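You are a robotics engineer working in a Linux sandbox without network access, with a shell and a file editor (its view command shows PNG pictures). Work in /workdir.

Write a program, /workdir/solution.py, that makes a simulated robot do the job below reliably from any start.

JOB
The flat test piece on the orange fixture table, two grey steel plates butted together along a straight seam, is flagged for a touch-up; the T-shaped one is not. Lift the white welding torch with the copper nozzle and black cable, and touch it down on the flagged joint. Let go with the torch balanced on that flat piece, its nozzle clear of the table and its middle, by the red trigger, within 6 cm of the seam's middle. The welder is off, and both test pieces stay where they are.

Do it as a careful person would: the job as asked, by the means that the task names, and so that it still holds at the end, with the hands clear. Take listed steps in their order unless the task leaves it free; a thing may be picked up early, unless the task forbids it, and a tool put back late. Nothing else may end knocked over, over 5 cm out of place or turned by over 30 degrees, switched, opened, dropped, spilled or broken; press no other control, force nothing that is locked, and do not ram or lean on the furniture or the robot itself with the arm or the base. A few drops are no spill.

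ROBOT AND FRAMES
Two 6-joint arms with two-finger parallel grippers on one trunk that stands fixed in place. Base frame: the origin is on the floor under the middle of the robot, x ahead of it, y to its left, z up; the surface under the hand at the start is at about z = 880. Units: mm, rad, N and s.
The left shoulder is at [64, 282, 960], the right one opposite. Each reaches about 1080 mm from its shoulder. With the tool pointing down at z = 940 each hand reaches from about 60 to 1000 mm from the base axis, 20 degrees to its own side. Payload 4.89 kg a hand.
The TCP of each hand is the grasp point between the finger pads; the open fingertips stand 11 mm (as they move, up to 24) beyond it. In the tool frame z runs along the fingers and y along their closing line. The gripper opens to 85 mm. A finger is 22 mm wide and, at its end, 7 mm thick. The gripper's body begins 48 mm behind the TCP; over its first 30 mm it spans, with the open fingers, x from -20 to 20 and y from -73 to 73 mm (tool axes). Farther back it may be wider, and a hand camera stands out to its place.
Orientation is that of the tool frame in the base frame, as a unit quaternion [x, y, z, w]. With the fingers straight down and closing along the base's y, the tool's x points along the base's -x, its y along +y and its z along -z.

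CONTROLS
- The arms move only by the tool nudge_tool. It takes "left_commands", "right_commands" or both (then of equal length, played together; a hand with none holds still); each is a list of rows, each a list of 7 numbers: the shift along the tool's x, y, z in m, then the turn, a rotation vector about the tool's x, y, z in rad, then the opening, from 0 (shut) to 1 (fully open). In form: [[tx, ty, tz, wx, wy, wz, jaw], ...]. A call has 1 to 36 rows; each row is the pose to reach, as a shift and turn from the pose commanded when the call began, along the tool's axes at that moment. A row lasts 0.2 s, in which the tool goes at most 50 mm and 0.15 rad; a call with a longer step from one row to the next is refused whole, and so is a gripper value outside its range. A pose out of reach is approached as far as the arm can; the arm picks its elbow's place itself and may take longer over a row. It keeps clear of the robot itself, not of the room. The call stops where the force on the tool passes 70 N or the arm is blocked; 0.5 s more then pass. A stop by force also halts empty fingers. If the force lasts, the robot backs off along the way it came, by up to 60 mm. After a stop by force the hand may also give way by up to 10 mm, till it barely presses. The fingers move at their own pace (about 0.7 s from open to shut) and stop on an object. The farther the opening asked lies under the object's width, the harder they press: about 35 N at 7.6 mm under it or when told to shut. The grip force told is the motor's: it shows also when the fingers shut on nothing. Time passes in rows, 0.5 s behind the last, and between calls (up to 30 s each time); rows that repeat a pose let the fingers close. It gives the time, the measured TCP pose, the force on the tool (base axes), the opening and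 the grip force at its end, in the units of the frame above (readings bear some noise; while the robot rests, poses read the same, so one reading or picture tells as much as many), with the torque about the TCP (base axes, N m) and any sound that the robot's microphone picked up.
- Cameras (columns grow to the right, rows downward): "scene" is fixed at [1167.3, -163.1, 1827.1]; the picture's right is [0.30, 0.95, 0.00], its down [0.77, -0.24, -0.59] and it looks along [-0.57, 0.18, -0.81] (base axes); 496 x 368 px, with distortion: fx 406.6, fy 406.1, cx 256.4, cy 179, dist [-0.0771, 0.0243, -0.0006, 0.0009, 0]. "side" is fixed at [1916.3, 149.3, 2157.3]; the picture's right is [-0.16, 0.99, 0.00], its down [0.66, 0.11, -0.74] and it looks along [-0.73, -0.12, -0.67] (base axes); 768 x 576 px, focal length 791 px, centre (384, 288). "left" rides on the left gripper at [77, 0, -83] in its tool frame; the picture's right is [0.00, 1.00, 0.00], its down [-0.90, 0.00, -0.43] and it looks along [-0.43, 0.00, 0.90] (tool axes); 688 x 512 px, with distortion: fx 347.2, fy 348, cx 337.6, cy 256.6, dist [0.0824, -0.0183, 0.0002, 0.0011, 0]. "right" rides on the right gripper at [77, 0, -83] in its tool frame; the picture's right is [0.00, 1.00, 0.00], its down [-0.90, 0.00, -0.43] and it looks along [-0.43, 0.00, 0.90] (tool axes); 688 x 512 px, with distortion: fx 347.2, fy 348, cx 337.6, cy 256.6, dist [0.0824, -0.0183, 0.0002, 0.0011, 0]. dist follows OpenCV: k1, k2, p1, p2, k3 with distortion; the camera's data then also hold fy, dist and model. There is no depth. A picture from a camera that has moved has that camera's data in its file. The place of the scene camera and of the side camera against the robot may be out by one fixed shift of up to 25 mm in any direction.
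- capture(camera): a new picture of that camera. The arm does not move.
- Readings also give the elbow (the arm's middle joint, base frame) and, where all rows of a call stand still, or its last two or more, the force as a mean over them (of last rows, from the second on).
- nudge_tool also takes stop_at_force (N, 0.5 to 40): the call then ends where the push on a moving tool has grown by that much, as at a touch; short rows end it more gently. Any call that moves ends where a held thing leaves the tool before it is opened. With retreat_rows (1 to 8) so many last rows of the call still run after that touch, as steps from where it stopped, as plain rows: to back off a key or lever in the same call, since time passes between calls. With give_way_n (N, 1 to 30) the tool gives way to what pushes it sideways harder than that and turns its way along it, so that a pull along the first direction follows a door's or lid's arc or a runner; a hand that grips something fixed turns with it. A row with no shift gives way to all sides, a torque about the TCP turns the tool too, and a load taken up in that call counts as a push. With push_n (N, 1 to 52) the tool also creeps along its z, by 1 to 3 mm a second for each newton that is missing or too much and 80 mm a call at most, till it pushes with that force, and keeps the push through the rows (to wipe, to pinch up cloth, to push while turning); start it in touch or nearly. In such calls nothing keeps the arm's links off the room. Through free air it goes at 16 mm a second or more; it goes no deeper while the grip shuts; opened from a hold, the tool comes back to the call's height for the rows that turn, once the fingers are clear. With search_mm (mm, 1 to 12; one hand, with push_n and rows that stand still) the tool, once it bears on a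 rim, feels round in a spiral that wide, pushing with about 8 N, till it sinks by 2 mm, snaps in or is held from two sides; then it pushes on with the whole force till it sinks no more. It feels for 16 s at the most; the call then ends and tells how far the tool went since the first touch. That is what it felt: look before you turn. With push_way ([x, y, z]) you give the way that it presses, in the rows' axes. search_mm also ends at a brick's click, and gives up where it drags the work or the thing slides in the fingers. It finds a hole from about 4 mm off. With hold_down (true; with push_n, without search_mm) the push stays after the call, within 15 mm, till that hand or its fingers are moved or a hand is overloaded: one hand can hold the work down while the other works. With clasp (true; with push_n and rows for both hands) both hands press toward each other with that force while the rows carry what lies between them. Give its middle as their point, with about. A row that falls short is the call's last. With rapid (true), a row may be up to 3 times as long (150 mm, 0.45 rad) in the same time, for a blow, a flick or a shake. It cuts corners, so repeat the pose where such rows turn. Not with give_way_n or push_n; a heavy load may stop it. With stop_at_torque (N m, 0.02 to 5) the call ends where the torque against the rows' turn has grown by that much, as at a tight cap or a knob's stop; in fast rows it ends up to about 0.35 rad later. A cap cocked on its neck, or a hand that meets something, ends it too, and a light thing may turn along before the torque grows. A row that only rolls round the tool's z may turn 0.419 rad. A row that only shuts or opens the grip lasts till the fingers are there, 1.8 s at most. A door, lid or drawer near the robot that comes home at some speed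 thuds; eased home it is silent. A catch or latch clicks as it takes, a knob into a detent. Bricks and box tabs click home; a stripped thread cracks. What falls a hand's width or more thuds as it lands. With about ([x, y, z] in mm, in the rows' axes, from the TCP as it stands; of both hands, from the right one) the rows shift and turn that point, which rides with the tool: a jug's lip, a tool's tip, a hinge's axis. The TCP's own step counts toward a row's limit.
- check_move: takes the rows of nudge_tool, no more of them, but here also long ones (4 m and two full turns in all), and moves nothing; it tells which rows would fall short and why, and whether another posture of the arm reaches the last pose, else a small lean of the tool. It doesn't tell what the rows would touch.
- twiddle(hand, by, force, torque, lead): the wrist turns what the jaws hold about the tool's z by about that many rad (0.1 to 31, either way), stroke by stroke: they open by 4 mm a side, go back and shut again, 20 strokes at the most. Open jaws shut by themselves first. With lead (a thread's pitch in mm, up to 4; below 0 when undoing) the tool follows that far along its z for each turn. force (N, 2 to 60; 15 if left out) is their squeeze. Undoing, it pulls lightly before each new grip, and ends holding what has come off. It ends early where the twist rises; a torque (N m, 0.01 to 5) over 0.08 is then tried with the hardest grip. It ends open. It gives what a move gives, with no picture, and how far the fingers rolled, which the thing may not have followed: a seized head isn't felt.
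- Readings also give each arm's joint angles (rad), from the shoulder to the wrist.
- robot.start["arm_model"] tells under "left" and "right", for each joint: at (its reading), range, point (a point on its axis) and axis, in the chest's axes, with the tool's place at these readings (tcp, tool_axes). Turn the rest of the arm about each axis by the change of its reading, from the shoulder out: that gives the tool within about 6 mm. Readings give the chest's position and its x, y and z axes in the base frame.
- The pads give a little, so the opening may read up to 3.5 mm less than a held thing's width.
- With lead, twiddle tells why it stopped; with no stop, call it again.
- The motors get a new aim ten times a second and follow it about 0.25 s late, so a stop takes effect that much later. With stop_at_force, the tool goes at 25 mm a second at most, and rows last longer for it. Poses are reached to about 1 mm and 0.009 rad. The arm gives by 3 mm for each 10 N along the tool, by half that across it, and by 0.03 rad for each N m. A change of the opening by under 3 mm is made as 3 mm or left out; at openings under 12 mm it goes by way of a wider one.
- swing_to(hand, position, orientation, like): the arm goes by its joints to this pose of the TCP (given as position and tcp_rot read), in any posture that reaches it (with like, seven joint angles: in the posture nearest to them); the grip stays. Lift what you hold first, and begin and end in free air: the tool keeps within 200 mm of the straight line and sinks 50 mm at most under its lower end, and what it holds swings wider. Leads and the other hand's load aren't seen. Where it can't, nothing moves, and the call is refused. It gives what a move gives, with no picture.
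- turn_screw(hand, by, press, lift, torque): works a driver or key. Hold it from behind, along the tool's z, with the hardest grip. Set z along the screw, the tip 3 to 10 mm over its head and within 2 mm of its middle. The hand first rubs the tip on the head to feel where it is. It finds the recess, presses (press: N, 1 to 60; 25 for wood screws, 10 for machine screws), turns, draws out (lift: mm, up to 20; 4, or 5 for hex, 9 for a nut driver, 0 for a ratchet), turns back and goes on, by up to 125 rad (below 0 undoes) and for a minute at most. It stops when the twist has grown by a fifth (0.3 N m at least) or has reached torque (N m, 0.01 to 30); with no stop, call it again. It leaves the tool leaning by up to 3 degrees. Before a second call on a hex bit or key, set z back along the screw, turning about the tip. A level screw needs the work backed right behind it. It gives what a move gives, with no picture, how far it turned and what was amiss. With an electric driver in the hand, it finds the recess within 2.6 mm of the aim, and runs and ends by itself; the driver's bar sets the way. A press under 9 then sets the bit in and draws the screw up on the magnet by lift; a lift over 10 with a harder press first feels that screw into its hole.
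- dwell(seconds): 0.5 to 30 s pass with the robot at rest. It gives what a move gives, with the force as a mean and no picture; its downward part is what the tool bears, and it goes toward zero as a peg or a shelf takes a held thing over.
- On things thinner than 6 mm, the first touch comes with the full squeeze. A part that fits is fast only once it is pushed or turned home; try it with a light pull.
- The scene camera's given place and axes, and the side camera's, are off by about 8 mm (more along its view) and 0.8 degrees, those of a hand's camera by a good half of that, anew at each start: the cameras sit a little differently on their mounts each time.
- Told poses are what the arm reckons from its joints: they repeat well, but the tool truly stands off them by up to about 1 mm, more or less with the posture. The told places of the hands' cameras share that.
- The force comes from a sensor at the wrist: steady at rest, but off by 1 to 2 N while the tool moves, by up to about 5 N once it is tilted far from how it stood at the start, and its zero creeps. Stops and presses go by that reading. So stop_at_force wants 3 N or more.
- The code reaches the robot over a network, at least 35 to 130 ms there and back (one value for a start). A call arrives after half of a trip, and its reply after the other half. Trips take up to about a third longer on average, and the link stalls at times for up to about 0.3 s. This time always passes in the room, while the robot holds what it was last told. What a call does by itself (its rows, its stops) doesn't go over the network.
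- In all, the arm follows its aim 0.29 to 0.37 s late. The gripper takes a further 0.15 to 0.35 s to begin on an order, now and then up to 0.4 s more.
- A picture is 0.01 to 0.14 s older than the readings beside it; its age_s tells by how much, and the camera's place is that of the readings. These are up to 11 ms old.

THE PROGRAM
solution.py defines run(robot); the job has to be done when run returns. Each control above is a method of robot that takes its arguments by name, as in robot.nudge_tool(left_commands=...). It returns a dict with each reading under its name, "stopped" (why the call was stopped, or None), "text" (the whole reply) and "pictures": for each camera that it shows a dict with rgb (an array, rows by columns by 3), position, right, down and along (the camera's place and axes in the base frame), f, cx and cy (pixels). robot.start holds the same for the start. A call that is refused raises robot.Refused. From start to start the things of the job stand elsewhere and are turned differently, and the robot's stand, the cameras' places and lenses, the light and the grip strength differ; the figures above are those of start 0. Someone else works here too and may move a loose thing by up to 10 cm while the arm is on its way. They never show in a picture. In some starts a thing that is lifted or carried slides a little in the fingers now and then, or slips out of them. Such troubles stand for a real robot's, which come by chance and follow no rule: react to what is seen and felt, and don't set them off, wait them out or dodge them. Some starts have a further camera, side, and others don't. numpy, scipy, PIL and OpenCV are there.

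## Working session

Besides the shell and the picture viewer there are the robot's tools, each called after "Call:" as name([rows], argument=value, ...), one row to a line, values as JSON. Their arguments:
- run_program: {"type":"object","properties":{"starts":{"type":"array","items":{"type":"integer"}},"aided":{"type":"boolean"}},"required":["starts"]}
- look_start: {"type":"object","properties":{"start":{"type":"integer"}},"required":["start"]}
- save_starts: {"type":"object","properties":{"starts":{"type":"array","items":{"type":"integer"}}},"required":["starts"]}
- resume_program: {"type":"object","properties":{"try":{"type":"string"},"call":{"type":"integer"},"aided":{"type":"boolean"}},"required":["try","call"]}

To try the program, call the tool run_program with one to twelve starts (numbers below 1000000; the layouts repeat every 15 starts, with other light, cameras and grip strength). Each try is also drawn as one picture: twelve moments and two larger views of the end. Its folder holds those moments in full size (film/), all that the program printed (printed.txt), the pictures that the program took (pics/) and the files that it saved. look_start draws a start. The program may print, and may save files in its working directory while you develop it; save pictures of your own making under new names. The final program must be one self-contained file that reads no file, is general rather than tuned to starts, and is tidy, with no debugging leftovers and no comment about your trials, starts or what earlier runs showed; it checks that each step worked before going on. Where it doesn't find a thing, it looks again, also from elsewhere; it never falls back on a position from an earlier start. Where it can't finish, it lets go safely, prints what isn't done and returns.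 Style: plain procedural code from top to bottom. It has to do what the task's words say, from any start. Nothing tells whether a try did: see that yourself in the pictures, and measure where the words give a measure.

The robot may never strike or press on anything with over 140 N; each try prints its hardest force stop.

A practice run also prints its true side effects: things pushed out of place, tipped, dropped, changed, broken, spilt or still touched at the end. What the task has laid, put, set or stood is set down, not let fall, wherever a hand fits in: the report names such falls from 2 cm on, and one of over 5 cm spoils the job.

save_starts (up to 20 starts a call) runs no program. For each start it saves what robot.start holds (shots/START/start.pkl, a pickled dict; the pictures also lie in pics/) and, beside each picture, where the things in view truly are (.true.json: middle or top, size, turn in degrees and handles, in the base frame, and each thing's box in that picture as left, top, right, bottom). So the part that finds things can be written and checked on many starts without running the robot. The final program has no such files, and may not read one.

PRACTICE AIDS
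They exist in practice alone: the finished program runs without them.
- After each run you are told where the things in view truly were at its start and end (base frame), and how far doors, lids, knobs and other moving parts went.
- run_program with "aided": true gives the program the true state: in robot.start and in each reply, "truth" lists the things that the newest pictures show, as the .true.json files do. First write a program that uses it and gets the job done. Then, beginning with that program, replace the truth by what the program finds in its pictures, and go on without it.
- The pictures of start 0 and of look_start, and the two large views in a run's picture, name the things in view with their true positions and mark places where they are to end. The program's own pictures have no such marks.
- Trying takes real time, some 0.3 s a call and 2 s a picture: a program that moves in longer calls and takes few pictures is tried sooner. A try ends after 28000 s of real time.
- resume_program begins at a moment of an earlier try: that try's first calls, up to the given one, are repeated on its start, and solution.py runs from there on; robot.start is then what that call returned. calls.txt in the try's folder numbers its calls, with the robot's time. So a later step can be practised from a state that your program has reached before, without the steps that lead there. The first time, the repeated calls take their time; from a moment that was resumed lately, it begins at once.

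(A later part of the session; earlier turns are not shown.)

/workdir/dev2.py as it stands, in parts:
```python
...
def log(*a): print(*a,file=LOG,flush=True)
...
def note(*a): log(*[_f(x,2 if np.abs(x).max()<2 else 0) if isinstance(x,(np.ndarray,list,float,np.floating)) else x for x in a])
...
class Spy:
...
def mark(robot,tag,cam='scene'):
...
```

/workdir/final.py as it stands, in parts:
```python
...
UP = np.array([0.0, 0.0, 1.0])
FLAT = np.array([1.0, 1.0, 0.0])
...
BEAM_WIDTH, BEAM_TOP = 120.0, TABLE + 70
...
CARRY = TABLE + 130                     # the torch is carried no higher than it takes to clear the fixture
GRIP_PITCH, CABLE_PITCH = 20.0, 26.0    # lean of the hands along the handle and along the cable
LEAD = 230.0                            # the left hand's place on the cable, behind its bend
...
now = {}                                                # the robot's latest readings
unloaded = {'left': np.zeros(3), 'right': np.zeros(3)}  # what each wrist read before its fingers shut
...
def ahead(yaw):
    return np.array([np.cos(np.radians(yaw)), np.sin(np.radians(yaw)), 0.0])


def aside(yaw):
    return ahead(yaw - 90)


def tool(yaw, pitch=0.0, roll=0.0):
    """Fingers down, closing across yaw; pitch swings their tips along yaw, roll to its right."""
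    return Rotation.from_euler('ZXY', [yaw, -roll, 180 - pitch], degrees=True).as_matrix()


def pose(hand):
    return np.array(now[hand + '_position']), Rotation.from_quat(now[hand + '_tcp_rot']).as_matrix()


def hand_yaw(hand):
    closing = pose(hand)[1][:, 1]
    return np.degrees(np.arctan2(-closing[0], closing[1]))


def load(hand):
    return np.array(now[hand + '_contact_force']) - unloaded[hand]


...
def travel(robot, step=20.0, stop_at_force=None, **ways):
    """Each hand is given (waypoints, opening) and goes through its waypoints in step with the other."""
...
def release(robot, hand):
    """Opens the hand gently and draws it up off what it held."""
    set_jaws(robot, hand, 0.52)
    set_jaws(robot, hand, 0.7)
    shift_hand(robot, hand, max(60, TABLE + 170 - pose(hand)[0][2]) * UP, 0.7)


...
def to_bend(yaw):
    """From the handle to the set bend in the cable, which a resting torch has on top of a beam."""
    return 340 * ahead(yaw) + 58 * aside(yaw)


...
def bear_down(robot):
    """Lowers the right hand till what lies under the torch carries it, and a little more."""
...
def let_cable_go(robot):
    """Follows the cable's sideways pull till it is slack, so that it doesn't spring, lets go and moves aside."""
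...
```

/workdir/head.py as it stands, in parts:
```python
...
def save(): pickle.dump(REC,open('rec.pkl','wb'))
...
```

Call:
run_program(starts=[169,184,124,108,153,158], aided=true)

```text
start 169: the program ran to its end; ended at 125 s after 66 calls; force stops 0; side effects: none; picture: runs/061_start169/film.png
truly, at the start (base frame, mm): welding torch middle [819.0, -263.0, 896.0], turned -50.0 degrees; butt joint test piece middle [398.0, -45.0, 884.0], turned -132.0 degrees; toggle clamp arm middle [581.0, -485.0, 1013.0], turned to -0.1 degrees (shut -3.0, open 78.0); clamp piston rod middle [490.0, -485.0, 968.0], slid to -0.1 (shut -4.0, open 50.0); steel beam workpiece middle [671.0, 165.0, 925.0], turned -90.0 degrees; side pusher pad middle [757.0, -565.0, 930.0], slid to 1.0 (shut -22.0, open 3.0); welding torch nozzle middle [784.0, -403.0, 896.0], turned -50.0 degrees; clamp piston rod middle [840.0, -485.0, 968.0], slid to -0.1 (shut -4.0, open 50.0); T-joint test piece middle [445.0, 340.0, 902.0], turned -90.0 degrees; side pusher pad middle [715.0, -698.0, 930.0], slid to 0.9 (shut -22.0, open 3.0); toggle clamp arm middle [931.0, -485.0, 1013.0], turned to -0.1 degrees (shut -3.0, open 78.0); side pusher pad middle [757.0, -85.0, 930.0], slid to 1.0 (shut -22.0, open 3.0); welding torch trigger middle [830.0, -225.0, 896.0], slid to -0.0 (shut 0.0, open 4.0); clamp valve lever middle [259.0, -356.0, 848.0], turned to 50.0 degrees (shut -50.0, open 50.0); end pusher pad middle [637.0, -765.0, 929.0], slid to 0.8 (shut -22.0, open 3.0); end pusher valve lever middle [259.0, -549.0, 848.0], turned to -50.0 degrees (shut -50.0, open 50.0)
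truly, at the end (base frame, mm): welding torch middle [378.0, -24.0, 903.0], turned -73.0 degrees; butt joint test piece middle [398.0, -45.0, 884.0], turned -132.0 degrees; welding torch nozzle middle [290.0, -138.0, 900.0], turned -73.0 degrees; welding torch trigger middle [403.0, 7.0, 903.0], slid to -0.0 (shut 0.0, open 4.0); side pusher valve lever middle [259.0, -201.0, 848.0], turned to 50.0 degrees (shut -50.0, open 50.0); side pusher pad middle [757.0, 375.0, 930.0], slid to 1.0 (shut -22.0, open 3.0); clamp valve lever middle [259.0, -356.0, 848.0], turned to 50.0 degrees (shut -50.0, open 50.0); steel beam workpiece middle [671.0, 165.0, 925.0], turned -90.0 degrees; T-joint test piece middle [445.0, 340.0, 902.0], turned -90.0 degrees
truly, parts that move: toggle clamp arm turns from -3 (shut) to 78 (open) degrees: -0.1 at the start, -0.1 to -0.1 on the way, -0.1 at the end; clamp piston rod slides from -4 (shut) to 50 (open) mm: -0.1 at the start, -0.1 to -0.1 on the way, -0.1 at the end; side pusher pad slides from -22 (shut) to 3 (open) mm: 1 at the start, 0.9 to 1 on the way, 1 at the end; toggle clamp arm turns from -3 (shut) to 78 (open) degrees: -0.1 at the start, -0.1 to -0.1 on the way, -0.1 at the end; welding torch trigger slides from 0 (shut) to 4 (open) mm: -0 at the start, -0 to -0 on the way, -0 at the end; clamp valve lever turns from -50 (shut) to 50 (open) degrees: 50 at the start, 50 to 50 on the way, 50 at the end; end pusher pad slides from -22 (shut) to 3 (open) mm: 0.8 at the start, 0.8 to 0.8 on the way, 0.8 at the end; end pusher valve lever turns from -50 (shut) to 50 (open) degrees: -50 at the start, -50 to -50 on the way, -50 at the end

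start 184: the program ran to its end; ended at 119 s after 63 calls; force stops 0; side effects: none; picture: runs/061_start184/film.png
truly, at the start (base frame, mm): welding torch middle [819.0, -263.0, 896.0], turned -50.0 degrees; butt joint test piece middle [398.0, -45.0, 884.0], turned -132.0 degrees; toggle clamp arm middle [580.0, -485.0, 1013.0], turned to -0.1 degrees (shut -3.0, open 78.0); clamp piston rod middle [490.0, -485.0, 968.0], slid to -0.1 (shut -4.0, open 50.0); steel beam workpiece middle [672.0, 165.0, 925.0], turned -90.0 degrees; side pusher pad middle [757.0, -565.0, 930.0], slid to 1.0 (shut -22.0, open 3.0); clamp piston rod middle [840.0, -485.0, 968.0], slid to -0.1 (shut -4.0, open 50.0); side pusher pad middle [715.0, -698.0, 930.0], slid to 0.9 (shut -22.0, open 3.0); welding torch nozzle middle [784.0, -403.0, 896.0], turned -50.0 degrees; side pusher pad middle [757.0, -85.0, 930.0], slid to 1.0 (shut -22.0, open 3.0); end pusher pad middle [637.0, -765.0, 929.0], slid to 0.8 (shut -22.0, open 3.0); toggle clamp arm middle [930.0, -485.0, 1013.0], turned to -0.1 degrees (shut -3.0, open 78.0); T-joint test piece middle [445.0, 340.0, 902.0], turned -90.0 degrees; welding torch trigger middle [830.0, -225.0, 896.0], slid to -0.0 (shut 0.0, open 4.0); side pusher pad middle [757.0, 375.0, 930.0], slid to 1.0 (shut -22.0, open 3.0); end pusher valve lever middle [259.0, -549.0, 848.0], turned to -50.0 degrees (shut -50.0, open 50.0)
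truly, at the end (base frame, mm): welding torch middle [375.0, -26.0, 903.0], turned -74.0 degrees; butt joint test piece middle [398.0, -45.0, 884.0], turned -132.0 degrees; toggle clamp arm middle [581.0, 745.0, 1013.0], turned to -0.1 degrees (shut -3.0, open 78.0); welding torch trigger middle [401.0, 4.0, 903.0], slid to -0.0 (shut 0.0, open 4.0); welding torch nozzle middle [287.0, -140.0, 900.0], turned -74.0 degrees; clamp piston rod middle [490.0, 745.0, 968.0], slid to -0.1 (shut -4.0, open 50.0); side pusher valve lever middle [259.0, -201.0, 848.0], turned to 50.0 degrees (shut -50.0, open 50.0); clamp piston rod middle [840.0, 745.0, 968.0], slid to -0.1 (shut -4.0, open 50.0); side pusher pad middle [757.0, 820.0, 930.0], slid to 1.0 (shut -22.0, open 3.0); side pusher pad middle [757.0, 375.0, 930.0], slid to 1.0 (shut -22.0, open 3.0); clamp valve lever middle [259.0, -356.0, 848.0], turned to 50.0 degrees (shut -50.0, open 50.0); steel beam workpiece middle [672.0, 165.0, 925.0], turned -90.0 degrees; T-joint test piece middle [445.0, 340.0, 902.0], turned -90.0 degrees
truly, parts that move: toggle clamp arm turns from -3 (shut) to 78 (open) degrees: -0.1 at the start, -0.1 to -0.1 on the way, -0.1 at the end; clamp piston rod slides from -4 (shut) to 50 (open) mm: -0.1 at the start, -0.1 to -0.1 on the way, -0.1 at the end; side pusher pad slides from -22 (shut) to 3 (open) mm: 1 at the start, 0.9 to 1 on the way, 1 at the end; end pusher pad slides from -22 (shut) to 3 (open) mm: 0.8 at the start, 0.8 to 0.8 on the way, 0.8 at the end; toggle clamp arm turns from -3 (shut) to 78 (open) degrees: -0.1 at the start, -0.1 to -0.1 on the way, -0.1 at the end; welding torch trigger slides from 0 (shut) to 4 (open) mm: -0 at the start, -0 to -0 on the way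, -0 at the end; end pusher valve lever turns from -50 (shut) to 50 (open) degrees: -50 at the start, -50 to -50 on the way, -50 at the end; side pusher valve lever turns from -50 (shut) to 50 (open) degrees: 50 at the start, 50 to 50 on the way, 50 at the end

start 124: the program ran to its end; ended at 126 s after 65 calls; force stops 0; side effects: none; picture: runs/061_start124/film.png
truly, at the start (base frame, mm): welding torch middle [819.0, -263.0, 896.0], turned -50.0 degrees; butt joint test piece middle [398.0, -45.0, 884.0], turned -132.0 degrees; toggle clamp arm middle [580.0, -485.0, 1013.0], turned to -0.1 degrees (shut -3.0, open 78.0); steel beam workpiece middle [672.0, 165.0, 925.0], turned -90.0 degrees; clamp piston rod middle [490.0, -485.0, 968.0], slid to -0.1 (shut -4.0, open 50.0); T-joint test piece middle [445.0, 340.0, 902.0], turned -90.0 degrees; welding torch nozzle middle [784.0, -403.0, 896.0], turned -50.0 degrees; side pusher pad middle [757.0, -85.0, 930.0], slid to 1.0 (shut -22.0, open 3.0); welding torch trigger middle [830.0, -225.0, 896.0], slid to -0.0 (shut 0.0, open 4.0); clamp piston rod middle [840.0, -485.0, 968.0], slid to -0.1 (shut -4.0, open 50.0); side pusher pad middle [757.0, -565.0, 930.0], slid to 1.0 (shut -22.0, open 3.0); side pusher pad middle [757.0, 375.0, 930.0], slid to 1.0 (shut -22.0, open 3.0); clamp valve lever middle [259.0, -356.0, 848.0], turned to 50.0 degrees (shut -50.0, open 50.0); side pusher valve lever middle [259.0, -201.0, 848.0], turned to 50.0 degrees (shut -50.0, open 50.0); toggle clamp arm middle [930.0, -485.0, 1013.0], turned to -0.1 degrees (shut -3.0, open 78.0); end pusher valve lever middle [259.0, -549.0, 848.0], turned to -50.0 degrees (shut -50.0, open 50.0)
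truly, at the end (base frame, mm): welding torch middle [379.0, -24.0, 904.0], turned -72.0 degrees; butt joint test piece middle [398.0, -45.0, 884.0], turned -132.0 degrees; welding torch trigger middle [404.0, 7.0, 905.0], slid to -0.0 (shut 0.0, open 4.0); toggle clamp arm middle [581.0, 745.0, 1013.0], turned to -0.1 degrees (shut -3.0, open 78.0); welding torch nozzle middle [293.0, -140.0, 901.0], turned -72.0 degrees; clamp piston rod middle [490.0, 745.0, 968.0], slid to -0.1 (shut -4.0, open 50.0); side pusher valve lever middle [259.0, -201.0, 848.0], turned to 50.0 degrees (shut -50.0, open 50.0); side pusher pad middle [757.0, 820.0, 930.0], slid to 1.0 (shut -22.0, open 3.0); side pusher pad middle [757.0, 375.0, 930.0], slid to 1.0 (shut -22.0, open 3.0); clamp valve lever middle [259.0, -356.0, 848.0], turned to 50.0 degrees (shut -50.0, open 50.0); steel beam workpiece middle [672.0, 165.0, 925.0], turned -90.0 degrees; T-joint test piece middle [445.0, 340.0, 902.0], turned -90.0 degrees
truly, parts that move: toggle clamp arm turns from -3 (shut) to 78 (open) degrees: -0.1 at the start, -0.1 to -0.1 on the way, -0.1 at the end; clamp piston rod slides from -4 (shut) to 50 (open) mm: -0.1 at the start, -0.1 to -0.1 on the way, -0.1 at the end; side pusher pad slides from -22 (shut) to 3 (open) mm: 1 at the start, 0.9 to 1 on the way, 1 at the end; welding torch trigger slides from 0 (shut) to 4 (open) mm: -0 at the start, -0 to -0 on the way, -0 at the end; clamp valve lever turns from -50 (shut) to 50 (open) degrees: 50 at the start, 50 to 50 on the way, 50 at the end; side pusher valve lever turns from -50 (shut) to 50 (open) degrees: 50 at the start, 50 to 50 on the way, 50 at the end; toggle clamp arm turns from -3 (shut) to 78 (open) degrees: -0.1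 at the start, -0.1 to -0.1 on the way, -0.1 at the end; end pusher valve lever turns from -50 (shut) to 50 (open) degrees: -50 at the start, -50 to -50 on the way, -50 at the end

start 108: the program ran to its end; ended at 118 s after 64 calls; force stops 0; side effects: none; picture: runs/061_start108/film.png
truly, at the start (base frame, mm): welding torch middle [869.0, -264.0, 896.0], turned -50.0 degrees; butt joint test piece middle [508.0, -63.0, 884.0], turned 33.0 degrees; toggle clamp arm middle [630.0, -485.0, 1013.0], turned to -0.1 degrees (shut -3.0, open 78.0); clamp piston rod middle [540.0, -485.0, 968.0], slid to -0.1 (shut -4.0, open 50.0); welding torch nozzle middle [834.0, -403.0, 896.0], turned -50.0 degrees; steel beam workpiece middle [722.0, 165.0, 925.0], turned -90.0 degrees; clamp piston rod middle [890.0, -485.0, 968.0], slid to -0.1 (shut -4.0, open 50.0); side pusher pad middle [807.0, -565.0, 930.0], slid to 1.0 (shut -22.0, open 3.0); T-joint test piece middle [495.0, 340.0, 902.0], turned -90.0 degrees; welding torch trigger middle [880.0, -225.0, 896.0], slid to -0.0 (shut 0.0, open 4.0); toggle clamp arm middle [980.0, -485.0, 1013.0], turned to -0.1 degrees (shut -3.0, open 78.0); side pusher pad middle [807.0, -85.0, 930.0], slid to 1.0 (shut -22.0, open 3.0); side pusher pad middle [765.0, -698.0, 930.0], slid to 0.9 (shut -22.0, open 3.0); side pusher pad middle [807.0, 375.0, 930.0], slid to 1.0 (shut -22.0, open 3.0); end pusher pad middle [687.0, -765.0, 929.0], slid to 0.8 (shut -22.0, open 3.0); clamp valve lever middle [309.0, -356.0, 848.0], turned to 50.0 degrees (shut -50.0, open 50.0)
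truly, at the end (base frame, mm): welding torch middle [490.0, -52.0, 904.0], turned -59.0 degrees; butt joint test piece middle [508.0, -63.0, 884.0], turned 33.0 degrees; welding torch trigger middle [506.0, -16.0, 904.0], slid to -0.0 (shut 0.0, open 4.0); toggle clamp arm middle [631.0, 745.0, 1013.0], turned to -0.1 degrees (shut -3.0, open 78.0); welding torch nozzle middle [433.0, -185.0, 904.0], turned -59.0 degrees; clamp piston rod middle [540.0, 745.0, 968.0], slid to -0.1 (shut -4.0, open 50.0); side pusher valve lever middle [309.0, -201.0, 848.0], turned to 50.0 degrees (shut -50.0, open 50.0); clamp piston rod middle [890.0, 745.0, 968.0], slid to -0.1 (shut -4.0, open 50.0); side pusher pad middle [807.0, 820.0, 930.0], slid to 1.0 (shut -22.0, open 3.0); steel beam workpiece middle [722.0, 165.0, 925.0], turned -90.0 degrees; clamp valve lever middle [309.0, -356.0, 848.0], turned to 50.0 degrees (shut -50.0, open 50.0); side pusher pad middle [807.0, -85.0, 930.0], slid to 1.0 (shut -22.0, open 3.0); side pusher pad middle [807.0, 375.0, 930.0], slid to 1.0 (shut -22.0, open 3.0); T-joint test piece middle [495.0, 340.0, 902.0], turned -90.0 degrees; toggle clamp arm middle [981.0, 745.0, 1013.0], turned to -0.1 degrees (shut -3.0, open 78.0)
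truly, parts that move: toggle clamp arm turns from -3 (shut) to 78 (open) degrees: -0.1 at the start, -0.1 to -0.1 on the way, -0.1 at the end; clamp piston rod slides from -4 (shut) to 50 (open) mm: -0.1 at the start, -0.1 to -0.1 on the way, -0.1 at the end; side pusher pad slides from -22 (shut) to 3 (open) mm: 1 at the start, 0.9 to 1 on the way, 1 at the end; welding torch trigger slides from 0 (shut) to 4 (open) mm: -0 at the start, -0 to -0 on the way, -0 at the end; toggle clamp arm turns from -3 (shut) to 78 (open) degrees: -0.1 at the start, -0.1 to -0.1 on the way, -0.1 at the end; end pusher pad slides from -22 (shut) to 3 (open) mm: 0.8 at the start, 0.8 to 0.8 on the way, 0.8 at the end; clamp valve lever turns from -50 (shut) to 50 (open) degrees: 50 at the start, 50 to 50 on the way, 50 at the end; side pusher valve lever turns from -50 (shut) to 50 (open) degrees: 50 at the start, 50 to 50 on the way, 50 at the end

start 153: the program ran to its end; ended at 120 s after 64 calls; force stops 0; side effects: none; picture: runs/061_start153/film.png
truly, at the start (base frame, mm): welding torch middle [869.0, -264.0, 896.0], turned -50.0 degrees; butt joint test piece middle [508.0, -63.0, 884.0], turned 33.0 degrees; toggle clamp arm middle [630.0, -485.0, 1013.0], turned to -0.1 degrees (shut -3.0, open 78.0); clamp piston rod middle [540.0, -485.0, 968.0], slid to -0.1 (shut -4.0, open 50.0); clamp valve lever middle [309.0, -356.0, 848.0], turned to 50.0 degrees (shut -50.0, open 50.0); steel beam workpiece middle [722.0, 165.0, 925.0], turned -90.0 degrees; welding torch nozzle middle [834.0, -403.0, 896.0], turned -50.0 degrees; side pusher valve lever middle [309.0, -201.0, 848.0], turned to 50.0 degrees (shut -50.0, open 50.0); T-joint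 test piece middle [495.0, 340.0, 902.0], turned -90.0 degrees; side pusher pad middle [807.0, -565.0, 930.0], slid to 1.0 (shut -22.0, open 3.0); side pusher pad middle [807.0, -85.0, 930.0], slid to 1.0 (shut -22.0, open 3.0); clamp piston rod middle [890.0, -485.0, 968.0], slid to -0.1 (shut -4.0, open 50.0); welding torch trigger middle [880.0, -225.0, 896.0], slid to -0.0 (shut 0.0, open 4.0); end pusher valve lever middle [309.0, -549.0, 848.0], turned to -50.0 degrees (shut -50.0, open 50.0)
truly, at the end (base frame, mm): welding torch middle [490.0, -53.0, 904.0], turned -58.0 degrees; butt joint test piece middle [508.0, -63.0, 884.0], turned 33.0 degrees; welding torch trigger middle [506.0, -17.0, 904.0], slid to -0.0 (shut 0.0, open 4.0); toggle clamp arm middle [631.0, 745.0, 1013.0], turned to -0.1 degrees (shut -3.0, open 78.0); welding torch nozzle middle [435.0, -186.0, 904.0], turned -58.0 degrees; clamp piston rod middle [540.0, 745.0, 968.0], slid to -0.1 (shut -4.0, open 50.0); side pusher valve lever middle [309.0, -201.0, 848.0], turned to 50.0 degrees (shut -50.0, open 50.0); steel beam workpiece middle [722.0, 165.0, 925.0], turned -90.0 degrees; clamp valve lever middle [309.0, -356.0, 848.0], turned to 50.0 degrees (shut -50.0, open 50.0); side pusher pad middle [807.0, -85.0, 930.0], slid to 1.0 (shut -22.0, open 3.0); side pusher pad middle [807.0, 375.0, 930.0], slid to 1.0 (shut -22.0, open 3.0); T-joint test piece middle [495.0, 340.0, 902.0], turned -90.0 degrees
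truly, parts that move: toggle clamp arm turns from -3 (shut) to 78 (open) degrees: -0.1 at the start, -0.1 to -0.1 on the way, -0.1 at the end; clamp piston rod slides from -4 (shut) to 50 (open) mm: -0.1 at the start, -0.1 to -0.1 on the way, -0.1 at the end; clamp valve lever turns from -50 (shut) to 50 (open) degrees: 50 at the start, 50 to 50 on the way, 50 at the end; side pusher valve lever turns from -50 (shut) to 50 (open) degrees: 50 at the start, 50 to 50 on the way, 50 at the end; side pusher pad slides from -22 (shut) to 3 (open) mm: 1 at the start, 0.9 to 1 on the way, 1 at the end; welding torch trigger slides from 0 (shut) to 4 (open) mm: -0 at the start, -0 to -0 on the way, -0 at the end; end pusher valve lever turns from -50 (shut) to 50 (open) degrees: -50 at the start, -50 to -50 on the way, -50 at the end; toggle clamp arm turns from -3 (shut) to 78 (open) degrees: -0.1 at the start, -0.1 to -0.1 on the way, -0.1 at the end

start 158: the program ran to its end; ended at 122 s after 64 calls; force stops 0; side effects: none; picture: runs/061_start158/film.png
truly, at the start (base frame, mm): welding torch middle [869.0, -263.0, 896.0], turned -50.0 degrees; butt joint test piece middle [471.0, 11.0, 884.0], turned 36.0 degrees; clamp piston rod middle [540.0, -485.0, 968.0], slid to -0.1 (shut -4.0, open 50.0); toggle clamp arm middle [631.0, -485.0, 1013.0], turned to -0.1 degrees (shut -3.0, open 78.0); clamp valve lever middle [309.0, -356.0, 848.0], turned to 50.0 degrees (shut -50.0, open 50.0); side pusher valve lever middle [309.0, -201.0, 848.0], turned to 50.0 degrees (shut -50.0, open 50.0); steel beam workpiece middle [721.0, 165.0, 925.0], turned -90.0 degrees; T-joint test piece middle [495.0, 340.0, 902.0], turned -90.0 degrees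; side pusher pad middle [807.0, -85.0, 930.0], slid to 1.0 (shut -22.0, open 3.0); end pusher valve lever middle [309.0, -549.0, 848.0], turned to -50.0 degrees (shut -50.0, open 50.0); welding torch nozzle middle [834.0, -403.0, 896.0], turned -50.0 degrees
truly, at the end (base frame, mm): welding torch middle [456.0, 24.0, 904.0], turned -64.0 degrees; butt joint test piece middle [471.0, 11.0, 884.0], turned 36.0 degrees; welding torch trigger middle [476.0, 59.0, 904.0], slid to -0.0 (shut 0.0, open 4.0); toggle clamp arm middle [631.0, 745.0, 1013.0], turned to -0.1 degrees (shut -3.0, open 78.0); welding torch nozzle middle [388.0, -103.0, 904.0], turned -64.0 degrees; clamp piston rod middle [540.0, 745.0, 968.0], slid to -0.1 (shut -4.0, open 50.0); side pusher valve lever middle [309.0, -201.0, 848.0], turned to 50.0 degrees (shut -50.0, open 50.0); steel beam workpiece middle [721.0, 165.0, 925.0], turned -90.0 degrees; T-joint test piece middle [495.0, 340.0, 902.0], turned -90.0 degrees; side pusher pad middle [807.0, 375.0, 930.0], slid to 1.0 (shut -22.0, open 3.0)
truly, parts that move: clamp piston rod slides from -4 (shut) to 50 (open) mm: -0.1 at the start, -0.1 to -0.1 on the way, -0.1 at the end; toggle clamp arm turns from -3 (shut) to 78 (open) degrees: -0.1 at the start, -0.1 to -0.1 on the way, -0.1 at the end; clamp valve lever turns from -50 (shut) to 50 (open) degrees: 50 at the start, 50 to 50 on the way, 50 at the end; side pusher valve lever turns from -50 (shut) to 50 (open) degrees: 50 at the start, 50 to 50 on the way, 50 at the end; side pusher pad slides from -22 (shut) to 3 (open) mm: 1 at the start, 0.9 to 1 on the way, 1 at the end; end pusher valve lever turns from -50 (shut) to 50 (open) degrees: -50 at the start, -50 to -50 on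 the way, -50 at the end; toggle clamp arm turns from -3 (shut) to 78 (open) degrees: -0.1 at the start, -0.1 to -0.1 on the way, -0.1 at the end; toggle clamp arm turns from -3 (shut) to 78 (open) degrees: -0.1 at the start, -0.1 to -0.1 on the way, -0.1 at the end
```

```bash
cd /workdir && for d in runs/061_*; do echo == $d; grep -E '^(press.* L |free|rest|fault)' $d/log.txt | cut -c1-150; done
```

```text
== runs/061_start108
press  c48 t87 R 539,14,918 w36 F 0.7,2.7,12.0 L 905,343,992 w16 F 32.0,8.6,27.8 T 540,17,905 ypr 77.2,-0.4,9.2 clr 26 nz 913 s-3 sag13 g29 d 25
free   c58 t110 T 544,19,904 ypr 71.4,0.0,0.0 clr 14 nz 904 d 25
rest 539,20,902,72,-2,-7 0.67 clr 12,14,6 None
== runs/061_start124
press  c48 t92 R 440,31,919 w37 F 4.4,6.1,7.7 L 853,337,996 w18 F 11.1,12.6,39.4 T 440,27,905 ypr 68.0,-0.2,7.5 clr 23 nz 911 s4 sag14 g28 d 25
free   c59 t117 T 449,31,906 ypr 57.9,1.3,0.0 clr 10 nz 901 d 31
rest 448,33,899,58,-1,-6 0.63 clr 10,13,8 None
== runs/061_start153
press  c48 t87 R 539,15,918 w36 F -0.9,4.1,7.1 L 907,342,986 w15 F 24.3,5.9,16.4 T 540,17,905 ypr 77.2,-0.3,9.8 clr 26 nz 913 s-2 sag13 g38 d 25
free   c58 t111 T 544,18,904 ypr 71.9,0.0,0.0 clr 14 nz 904 d 24
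rest 544,20,893,72,-2,-6 0.67 clr 12,14,6 None
== runs/061_start158
press  c47 t88 R 512,85,918 w36 F 1.9,4.2,10.4 L 909,399,984 w15 F 10.7,-1.2,14.3 T 514,89,905 ypr 71.7,-0.2,8.6 clr 25 nz 912 s-4 sag13 g43 d 23
free   c58 t114 T 518,89,904 ypr 65.8,0.0,0.0 clr 14 nz 904 d 24
rest 515,92,898,66,-2,-3 0.66 clr 14,14,7 None
== runs/061_start169
press  c48 t90 R 436,29,918 w36 F 4.4,6.8,9.0 L 843,340,998 w20 F 8.2,8.3,41.5 T 436,26,905 ypr 69.8,-0.1,9.2 clr 25 nz 912 s3 sag13 g31 d 27
free   c60 t116 T 448,31,906 ypr 56.6,0.7,-4.6 clr 8 nz 900 d 31
rest 449,37,911,57,1,-0 0.60 clr 9,9,14 None
== runs/061_start184
press  c48 t88 R 438,26,915 w36 F 2.5,1.6,9.9 L 849,329,978 w14 F 2.5,-0.5,5.0 T 438,24,903 ypr 68.6,-4.4,9.2 clr 42 nz 927 s1 sag12 g30 d 30
free   c57 t110 T 447,28,906 ypr 56.4,0.7,-4.6 clr 8 nz 900 d 32
rest 447,29,902,56,1,-4 0.63 clr 6,8,14 None
```

```bash
cd /workdir && python3 - <<'EOF'
from PIL import Image
import glob
W=Image.new('RGB',(1488,736))
for r,s in enumerate((184,124)):
    fs=sorted(glob.glob(f'runs/061_start{s}/pics/*_scene.png'))[-3:]
    for c,f in enumerate(fs): W.paste(Image.open(f).convert('RGB'),(496*c,368*r))
W.save('pics/l4.png')
EOF
grep -E '^(stage|cable|grip|over|letgo)' runs/061_start{169,184,124}/log.txt | cut -c15-190
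```

```text
169/log.txt:stage  c25 t51 R 353,43,992 w36 F 11.9,0.3,-11.8 T 351,41,977 ypr 27.1,7.3,11.0 clr 66 nz 956 s5 sag14 g31
169/log.txt:cable 910,81,998 1.09
169/log.txt:grip   c37 t70 R 353,43,992 w36 F 11.3,0.4,-12.4 L 911,82,1001 w14 F 0.8,-0.2,0.6
169/log.txt:over   c38 t76 R 422,144,1008 w36 F 7.6,5.0,-10.4 L 828,526,1061 w26 F 2.1,-14.4,1.5 T 421,140,989 ypr 61.3,16.0,9.8 clr 39 nz 933 s8 sag17 g31
169/log.txt:letgo 49 998/17/7.9 1015/20/1.5 1018/20/2.3 1025/20/1.6 1026/44/1.1 1026/85/0.0 1108/85/0.1 1200/85/-0.2
184/log.txt:stage  c25 t49 R 362,43,991 w36 F 12.0,-0.3,-12.2 T 360,42,976 ypr 27.0,6.9,10.3 clr 66 nz 956 s4 sag15 g31
184/log.txt:cable 919,92,989 1.17
184/log.txt:grip   c37 t68 R 362,43,992 w36 F 11.8,1.2,-12.3 L 918,90,993 w14 F -3.5,-1.0,1.0
184/log.txt:over   c38 t75 R 424,140,1009 w36 F 6.5,5.4,-10.9 L 837,517,1058 w38 F 6.4,-15.5,-1.3 T 424,138,992 ypr 60.5,11.7,9.2 clr 60 nz 952 s6 sag16 g31
184/log.txt:letgo 49 996/13/1.3 996/45/0.5 996/85/0.7 1109/85/0.3 1201/85/-0.1
124/log.txt:stage  c25 t52 R 363,42,990 w36 F 11.6,0.0,-13.2 T 360,40,975 ypr 26.8,5.7,10.9 clr 71 nz 960 s5 sag14 g28
124/log.txt:cable 921,89,992 1.17
124/log.txt:grip   c37 t71 R 363,42,990 w36 F 11.5,0.7,-13.1 L 920,87,995 w15 F -0.9,1.1,-0.6
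124/log.txt:over   c38 t78 R 425,144,1011 w36 F 7.4,5.4,-10.9 L 838,522,1060 w26 F 5.6,-13.4,-1.8 T 424,141,993 ypr 60.0,12.5,9.2 clr 58 nz 950 s7 sag16 g28
124/log.txt:letgo 49 1000/17/9.5 1013/20/0.8 1022/20/-0.1 1021/44/-0.2 1020/85/-1.4 1110/85/-1.5 1201/85/-1.0
```

View /workdir/pics/l4.png

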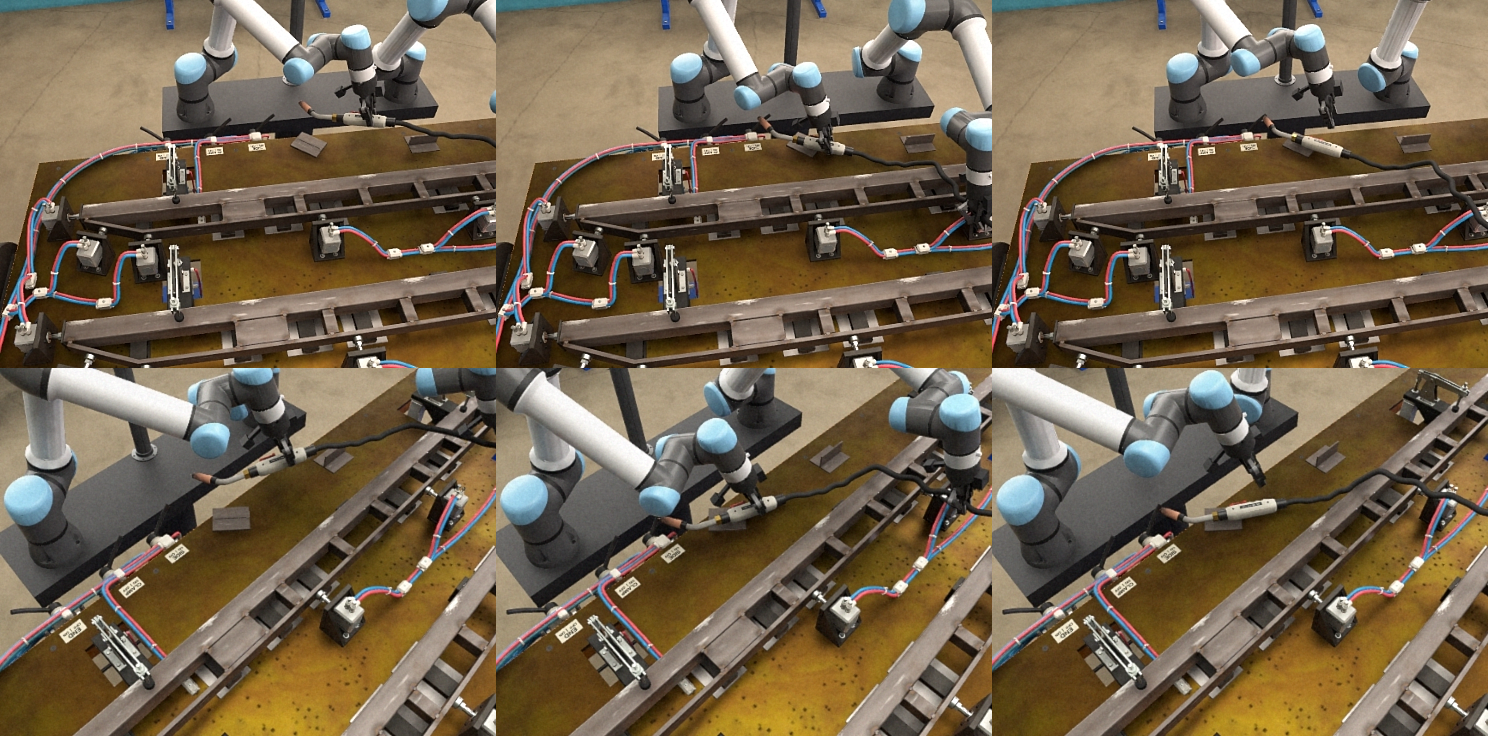

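```bash
cd /workdir && python3 - <<'EOF'
import pickle,glob,numpy as np
for d in sorted(glob.glob('runs/061_*'))+['runs/050_start132','runs/047_start124']:
    R=pickle.load(open(d+'/rec.pkl','rb'))
    i=max(k for k,e in enumerate(R) if e['r']['right_gripper_width']<40)
    e=R[i]['r']; print(d[5:],R[i]['n'],np.round(e['right_position']),'F',e['right_contact_force'],'M',e['right_moment'])
EOF
cat > exp.py <<'EOF'

def swing_x(robot, handle, yaw, P):
    leftward = np.clip((handle[1] - 130) / 210, 0, 1)
    over = np.array([handle[0] - 10 - 30 * leftward - P.get('pull',0), min(handle[1] + 120 - 30 * leftward, 420) + P.get('oy',0), CARRY])
    cable_yaw = 32 - 24 * leftward + P.get('ocy',0)
    start, start_yaw, lead_yaw = pose('right')[0], hand_yaw('right'), hand_yaw('left')
    lead_from, lead_to = pose('left')[0] - start - to_bend(start_yaw), 0.97 * LEAD * ahead(cable_yaw) + 50 * UP
    right, left = [], []
    for u in np.arange(1, 7) / 6:
        share = np.array([u, u, min(1, 2.5 * u)])
        place, turn = start + (over - start) * share, start_yaw + (yaw - 9 + P.get('oyaw',0) - start_yaw) * u
        right.append((place, tool(turn, GRIP_PITCH)))
        left.append((place + to_bend(turn) + lead_from + (lead_to - lead_from) * share,
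                     tool(lead_yaw + (cable_yaw + 13 - lead_yaw) * u, CABLE_PITCH + 5 * u)))
    travel(robot, right=(right, 0), left=(left, 0))
    mark(robot,'over')
    place, axes = handle + 6 * ahead(yaw) + 48 * UP, tool(yaw, GRIP_PITCH)
    d=P.get('dir',3)
    lead = (handle + to_bend(yaw) + P.get('len',1.04) * LEAD * ahead(d)) * FLAT + (BEAM_TOP + P.get('z',27)) * UP
    lead_axes = tool(d, CABLE_PITCH - 9, 17 * leftward - 12)
    travel(robot, right=([(place + 20 * UP, axes)], 0), left=([(lead + 25 * UP, lead_axes)], 0))
    travel(robot, step=8, right=([(place, axes)], 0), left=([(lead, lead_axes)], 0))
def run(robot):
    robot=Spy(robot); now.update(robot.start); unloaded['left']=np.array(now['left_contact_force'])
    TR['butt joint test piece']={'centre':np.array([398,-45,884.])}
    piece=np.array([398,-45,888.]); yaw=P['yaw']
    swing_x(robot, piece + P.get('al',75) * ahead(yaw) + P.get('side',13) * aside(yaw), yaw, P)
    bear_down(robot); let_cable_go(robot); mark(robot,'left'); note('M',now['right_moment']); release(robot,'right'); mark(robot,'free')
EOF
cat > mx.sh <<'EOF'
d=$(ls -d runs/* | tail -1); [ -n "$2" ] && grep -E '^(over|press|left|M|free|fault)' $d/log.txt | cut -c1-160
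[ -n "$1" ] && { cat final.py dev2.py exp.py > solution.py; echo "P=dict($1)" >> solution.py; }
true
EOF
sh mx.sh "yaw=66,dir=-12"
```

```text
Traceback (most recent call last):
  File "<stdin>", line 4, in <module>
  File "<stdin>", line 4, in <genexpr>
KeyError: 'right_gripper_width'
```

Call:
resume_program(try="061_start124", call=37, aided=true)

```text
start 124: the program ran to its end; ended at 121 s after 24 calls; force stops 0; side effects: none; picture: runs/062_start124/film.png
truly, at the start (base frame, mm): welding torch middle [819.0, -263.0, 896.0], turned -50.0 degrees; butt joint test piece middle [398.0, -45.0, 884.0], turned -132.0 degrees; toggle clamp arm middle [580.0, -485.0, 1013.0], turned to -0.1 degrees (shut -3.0, open 78.0); steel beam workpiece middle [672.0, 165.0, 925.0], turned -90.0 degrees; clamp piston rod middle [490.0, -485.0, 968.0], slid to -0.1 (shut -4.0, open 50.0); T-joint test piece middle [445.0, 340.0, 902.0], turned -90.0 degrees; welding torch nozzle middle [784.0, -403.0, 896.0], turned -50.0 degrees; side pusher pad middle [757.0, -85.0, 930.0], slid to 1.0 (shut -22.0, open 3.0); welding torch trigger middle [830.0, -225.0, 896.0], slid to -0.0 (shut 0.0, open 4.0); clamp piston rod middle [840.0, -485.0, 968.0], slid to -0.1 (shut -4.0, open 50.0); side pusher pad middle [757.0, -565.0, 930.0], slid to 1.0 (shut -22.0, open 3.0); side pusher pad middle [757.0, 375.0, 930.0], slid to 1.0 (shut -22.0, open 3.0); clamp valve lever middle [259.0, -356.0, 848.0], turned to 50.0 degrees (shut -50.0, open 50.0); side pusher valve lever middle [259.0, -201.0, 848.0], turned to 50.0 degrees (shut -50.0, open 50.0); toggle clamp arm middle [930.0, -485.0, 1013.0], turned to -0.1 degrees (shut -3.0, open 78.0); end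 pusher valve lever middle [259.0, -549.0, 848.0], turned to -50.0 degrees (shut -50.0, open 50.0)
truly, at the end (base frame, mm): welding torch middle [376.0, -35.0, 904.0], turned -73.0 degrees; butt joint test piece middle [398.0, -45.0, 884.0], turned -132.0 degrees; welding torch trigger middle [401.0, -4.0, 905.0], slid to -0.0 (shut 0.0, open 4.0); toggle clamp arm middle [581.0, 745.0, 1013.0], turned to -0.1 degrees (shut -3.0, open 78.0); welding torch nozzle middle [289.0, -149.0, 899.0], turned -73.0 degrees; steel beam workpiece middle [672.0, 165.0, 925.0], turned -90.0 degrees; clamp piston rod middle [490.0, 745.0, 968.0], slid to -0.1 (shut -4.0, open 50.0); side pusher valve lever middle [259.0, -201.0, 848.0], turned to 50.0 degrees (shut -50.0, open 50.0); side pusher pad middle [757.0, -85.0, 930.0], slid to 1.0 (shut -22.0, open 3.0); T-joint test piece middle [445.0, 340.0, 902.0], turned -90.0 degrees; clamp piston rod middle [840.0, 745.0, 968.0], slid to -0.1 (shut -4.0, open 50.0); side pusher pad middle [757.0, 820.0, 930.0], slid to 1.0 (shut -22.0, open 3.0); side pusher pad middle [757.0, 375.0, 930.0], slid to 1.0 (shut -22.0, open 3.0); toggle clamp arm middle [931.0, 745.0, 1013.0], turned to -0.1 degrees (shut -3.0, open 78.0)
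truly, parts that move: toggle clamp arm turns from -3 (shut) to 78 (open) degrees: -0.1 at the start, -0.1 to -0.1 on the way, -0.1 at the end; clamp piston rod slides from -4 (shut) to 50 (open) mm: -0.1 at the start, -0.1 to -0.1 on the way, -0.1 at the end; side pusher pad slides from -22 (shut) to 3 (open) mm: 1 at the start, 0.9 to 1 on the way, 1 at the end; welding torch trigger slides from 0 (shut) to 4 (open) mm: -0 at the start, -0 to -0 on the way, -0 at the end; clamp valve lever turns from -50 (shut) to 50 (open) degrees: 50 at the start, 50 to 50 on the way, 50 at the end; side pusher valve lever turns from -50 (shut) to 50 (open) degrees: 50 at the start, 50 to 50 on the way, 50 at the end; toggle clamp arm turns from -3 (shut) to 78 (open) degrees: -0.1 at the start, -0.1 to -0.1 on the way, -0.1 at the end; end pusher valve lever turns from -50 (shut) to 50 (open) degrees: -50 at the start, -50 to -50 on the way, -50 at the end
```

```bash
cd /workdir && sh mx.sh "yaw=66,dir=-12,pull=50" 1
```

```text
over   c1 t77 R 429,140,1010 w36 F 8.3,5.7,-10.7 L 858,503,1060 w27 F 7.9,-14.4,-2.5 T 427,137,992 ypr 56.7,12.9,8.7 clr 54 nz 947 s7 sag17 g28
press  c10 t92 R 443,24,916 w36 F -0.4,5.0,4.8 L 866,257,977 w15 F 12.9,6.5,4.6 T 442,21,903 ypr 66.1,-4.4,11.0 clr 43 nz 928 s3 sag13 g28 d 29
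left   c19 t113 R 445,23,919 w36 F 3.8,1.5,7.5 T 444,20,905 ypr 63.7,-1.1,9.8 clr 29 nz 916 s3 sag14 g28 d 27
M 0.25,-0.40,-0.61
free   c23 t120 T 447,20,906 ypr 57.1,1.8,0.0 clr 8 nz 899 d 27
```

Call:
resume_program(try="061_start124", call=37, aided=true)

```text
start 124: the program ran to its end; ended at 120 s after 24 calls; force stops 0; side effects: none; picture: runs/063_start124/film.png
truly, at the start (base frame, mm): welding torch middle [819.0, -263.0, 896.0], turned -50.0 degrees; butt joint test piece middle [398.0, -45.0, 884.0], turned -132.0 degrees; toggle clamp arm middle [580.0, -485.0, 1013.0], turned to -0.1 degrees (shut -3.0, open 78.0); steel beam workpiece middle [672.0, 165.0, 925.0], turned -90.0 degrees; clamp piston rod middle [490.0, -485.0, 968.0], slid to -0.1 (shut -4.0, open 50.0); T-joint test piece middle [445.0, 340.0, 902.0], turned -90.0 degrees; welding torch nozzle middle [784.0, -403.0, 896.0], turned -50.0 degrees; side pusher pad middle [757.0, -85.0, 930.0], slid to 1.0 (shut -22.0, open 3.0); welding torch trigger middle [830.0, -225.0, 896.0], slid to -0.0 (shut 0.0, open 4.0); clamp piston rod middle [840.0, -485.0, 968.0], slid to -0.1 (shut -4.0, open 50.0); side pusher pad middle [757.0, -565.0, 930.0], slid to 1.0 (shut -22.0, open 3.0); side pusher pad middle [757.0, 375.0, 930.0], slid to 1.0 (shut -22.0, open 3.0); clamp valve lever middle [259.0, -356.0, 848.0], turned to 50.0 degrees (shut -50.0, open 50.0); side pusher valve lever middle [259.0, -201.0, 848.0], turned to 50.0 degrees (shut -50.0, open 50.0); toggle clamp arm middle [930.0, -485.0, 1013.0], turned to -0.1 degrees (shut -3.0, open 78.0); end pusher valve lever middle [259.0, -549.0, 848.0], turned to -50.0 degrees (shut -50.0, open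 50.0)
truly, at the end (base frame, mm): welding torch middle [377.0, -35.0, 904.0], turned -73.0 degrees; butt joint test piece middle [398.0, -45.0, 884.0], turned -132.0 degrees; welding torch trigger middle [402.0, -4.0, 905.0], slid to -0.0 (shut 0.0, open 4.0); toggle clamp arm middle [581.0, 745.0, 1013.0], turned to -0.1 degrees (shut -3.0, open 78.0); welding torch nozzle middle [290.0, -150.0, 899.0], turned -73.0 degrees; steel beam workpiece middle [672.0, 165.0, 925.0], turned -90.0 degrees; clamp piston rod middle [490.0, 745.0, 968.0], slid to -0.1 (shut -4.0, open 50.0); side pusher valve lever middle [259.0, -201.0, 848.0], turned to 50.0 degrees (shut -50.0, open 50.0); side pusher pad middle [757.0, -85.0, 930.0], slid to 1.0 (shut -22.0, open 3.0); T-joint test piece middle [445.0, 340.0, 902.0], turned -90.0 degrees; clamp piston rod middle [840.0, 745.0, 968.0], slid to -0.1 (shut -4.0, open 50.0); side pusher pad middle [757.0, 820.0, 930.0], slid to 1.0 (shut -22.0, open 3.0); toggle clamp arm middle [931.0, 745.0, 1013.0], turned to -0.1 degrees (shut -3.0, open 78.0)
truly, parts that move: toggle clamp arm turns from -3 (shut) to 78 (open) degrees: -0.1 at the start, -0.1 to -0.1 on the way, -0.1 at the end; clamp piston rod slides from -4 (shut) to 50 (open) mm: -0.1 at the start, -0.1 to -0.1 on the way, -0.1 at the end; side pusher pad slides from -22 (shut) to 3 (open) mm: 1 at the start, 1 to 1 on the way, 1 at the end; welding torch trigger slides from 0 (shut) to 4 (open) mm: -0 at the start, -0 to -0 on the way, -0 at the end; clamp valve lever turns from -50 (shut) to 50 (open) degrees: 50 at the start, 50 to 50 on the way, 50 at the end; side pusher valve lever turns from -50 (shut) to 50 (open) degrees: 50 at the start, 50 to 50 on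 the way, 50 at the end; toggle clamp arm turns from -3 (shut) to 78 (open) degrees: -0.1 at the start, -0.1 to -0.1 on the way, -0.1 at the end; end pusher valve lever turns from -50 (shut) to 50 (open) degrees: -50 at the start, -50 to -50 on the way, -50 at the end
```

```bash
cd /workdir && sh mx.sh "" 1
```

```text
over   c1 t77 R 379,140,1010 w36 F 8.6,6.0,-11.1 L 807,505,1061 w27 F 5.3,-11.9,-1.8 T 377,136,992 ypr 56.6,13.2,8.7 clr 53 nz 946 s8 sag17 g28
press  c10 t92 R 443,24,917 w36 F 0.4,2.5,5.4 L 868,258,977 w15 F 11.7,6.1,5.3 T 443,21,904 ypr 65.9,-3.7,10.4 clr 41 nz 926 s2 sag13 g28 d 28
left   c19 t113 R 445,24,919 w36 F 3.0,1.7,7.7 T 445,20,905 ypr 63.6,-1.0,9.8 clr 29 nz 916 s3 sag14 g28 d 26
M 0.22,-0.42,-0.64
free   c23 t120 T 448,20,906 ypr 57.2,1.8,0.0 clr 8 nz 899 d 27
```

```bash
cd /workdir && sh mx.sh "yaw=68,dir=22,z=50"
```

```text
(no output)
```

Call:
resume_program(try="061_start124", call=37, aided=true)

```text
start 124: the program ran to its end; ended at 118 s after 23 calls; force stops 0; side effects: none; picture: runs/064_start124/film.png
truly, at the start (base frame, mm): welding torch middle [819.0, -263.0, 896.0], turned -50.0 degrees; butt joint test piece middle [398.0, -45.0, 884.0], turned -132.0 degrees; toggle clamp arm middle [580.0, -485.0, 1013.0], turned to -0.1 degrees (shut -3.0, open 78.0); steel beam workpiece middle [672.0, 165.0, 925.0], turned -90.0 degrees; clamp piston rod middle [490.0, -485.0, 968.0], slid to -0.1 (shut -4.0, open 50.0); T-joint test piece middle [445.0, 340.0, 902.0], turned -90.0 degrees; welding torch nozzle middle [784.0, -403.0, 896.0], turned -50.0 degrees; side pusher pad middle [757.0, -85.0, 930.0], slid to 1.0 (shut -22.0, open 3.0); welding torch trigger middle [830.0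, -225.0, 896.0], slid to -0.0 (shut 0.0, open 4.0); clamp piston rod middle [840.0, -485.0, 968.0], slid to -0.1 (shut -4.0, open 50.0); side pusher pad middle [757.0, -565.0, 930.0], slid to 1.0 (shut -22.0, open 3.0); side pusher pad middle [757.0, 375.0, 930.0], slid to 1.0 (shut -22.0, open 3.0); clamp valve lever middle [259.0, -356.0, 848.0], turned to 50.0 degrees (shut -50.0, open 50.0); side pusher valve lever middle [259.0, -201.0, 848.0], turned to 50.0 degrees (shut -50.0, open 50.0); toggle clamp arm middle [930.0, -485.0, 1013.0], turned to -0.1 degrees (shut -3.0, open 78.0); end pusher valve lever middle [259.0, -549.0, 848.0], turned to -50.0 degrees (shut -50.0, open 50.0)
truly, at the end (base frame, mm): welding torch middle [374.0, -34.0, 901.0], turned -75.0 degrees; butt joint test piece middle [398.0, -45.0, 884.0], turned -132.0 degrees; welding torch trigger middle [399.0, -4.0, 902.0], slid to -0.0 (shut 0.0, open 4.0); toggle clamp arm middle [581.0, 745.0, 1013.0], turned to -0.1 degrees (shut -3.0, open 78.0); welding torch nozzle middle [283.0, -146.0, 899.0], turned -75.0 degrees; steel beam workpiece middle [672.0, 165.0, 925.0], turned -90.0 degrees; clamp piston rod middle [490.0, 745.0, 968.0], slid to -0.1 (shut -4.0, open 50.0); side pusher valve lever middle [259.0, -201.0, 848.0], turned to 50.0 degrees (shut -50.0, open 50.0); T-joint test piece middle [445.0, 340.0, 902.0], turned -90.0 degrees; side pusher pad middle [757.0, -85.0, 930.0], slid to 1.0 (shut -22.0, open 3.0); side pusher pad middle [757.0, 820.0, 930.0], slid to 1.0 (shut -22.0, open 3.0); side pusher pad middle [757.0, 375.0, 930.0], slid to 1.0 (shut -22.0, open 3.0)
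truly, parts that move: toggle clamp arm turns from -3 (shut) to 78 (open) degrees: -0.1 at the start, -0.1 to -0.1 on the way, -0.1 at the end; clamp piston rod slides from -4 (shut) to 50 (open) mm: -0.1 at the start, -0.1 to -0.1 on the way, -0.1 at the end; side pusher pad slides from -22 (shut) to 3 (open) mm: 1 at the start, 1 to 1 on the way, 1 at the end; welding torch trigger slides from 0 (shut) to 4 (open) mm: -0 at the start, -0 to -0 on the way, -0 at the end; clamp valve lever turns from -50 (shut) to 50 (open) degrees: 50 at the start, 50 to 50 on the way, 50 at the end; side pusher valve lever turns from -50 (shut) to 50 (open) degrees: 50 at the start, 50 to 50 on the way, 50 at the end; toggle clamp arm turns from -3 (shut) to 78 (open) degrees: -0.1 at the start, -0.1 to -0.1 on the way, -0.1 at the end; end pusher valve lever turns from -50 (shut) to 50 (open) degrees: -50 at the start, -50 to -50 on the way, -50 at the end
```

```bash
cd /workdir && sh mx.sh "yaw=68,dir=3,al=100" 1
```

```text
over   c1 t78 R 426,141,1010 w36 F 8.0,6.0,-10.9 L 846,512,1060 w27 F 7.4,-13.6,-1.7 T 425,138,992 ypr 58.5,12.3,8.1 clr 56 nz 949 s7 sag17 g28
press  c9 t89 R 442,26,923 w38 F 10.5,11.6,4.5 L 840,402,1003 w27 F -9.5,-8.4,6.0 T 441,23,906 ypr 65.2,1.3,1.7 clr 12 nz 902 s3 sag16 g28 d 24
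left   c18 t108 R 438,23,921 w37 F 1.4,0.4,4.5 T 438,21,904 ypr 66.4,-0.1,0.6 clr 15 nz 905 s2 sag17 g28 d 25
M 0.05,-0.22,-0.41
free   c22 t117 T 446,19,906 ypr 55.3,0.1,-9.2 clr 6 nz 899 d 28
```

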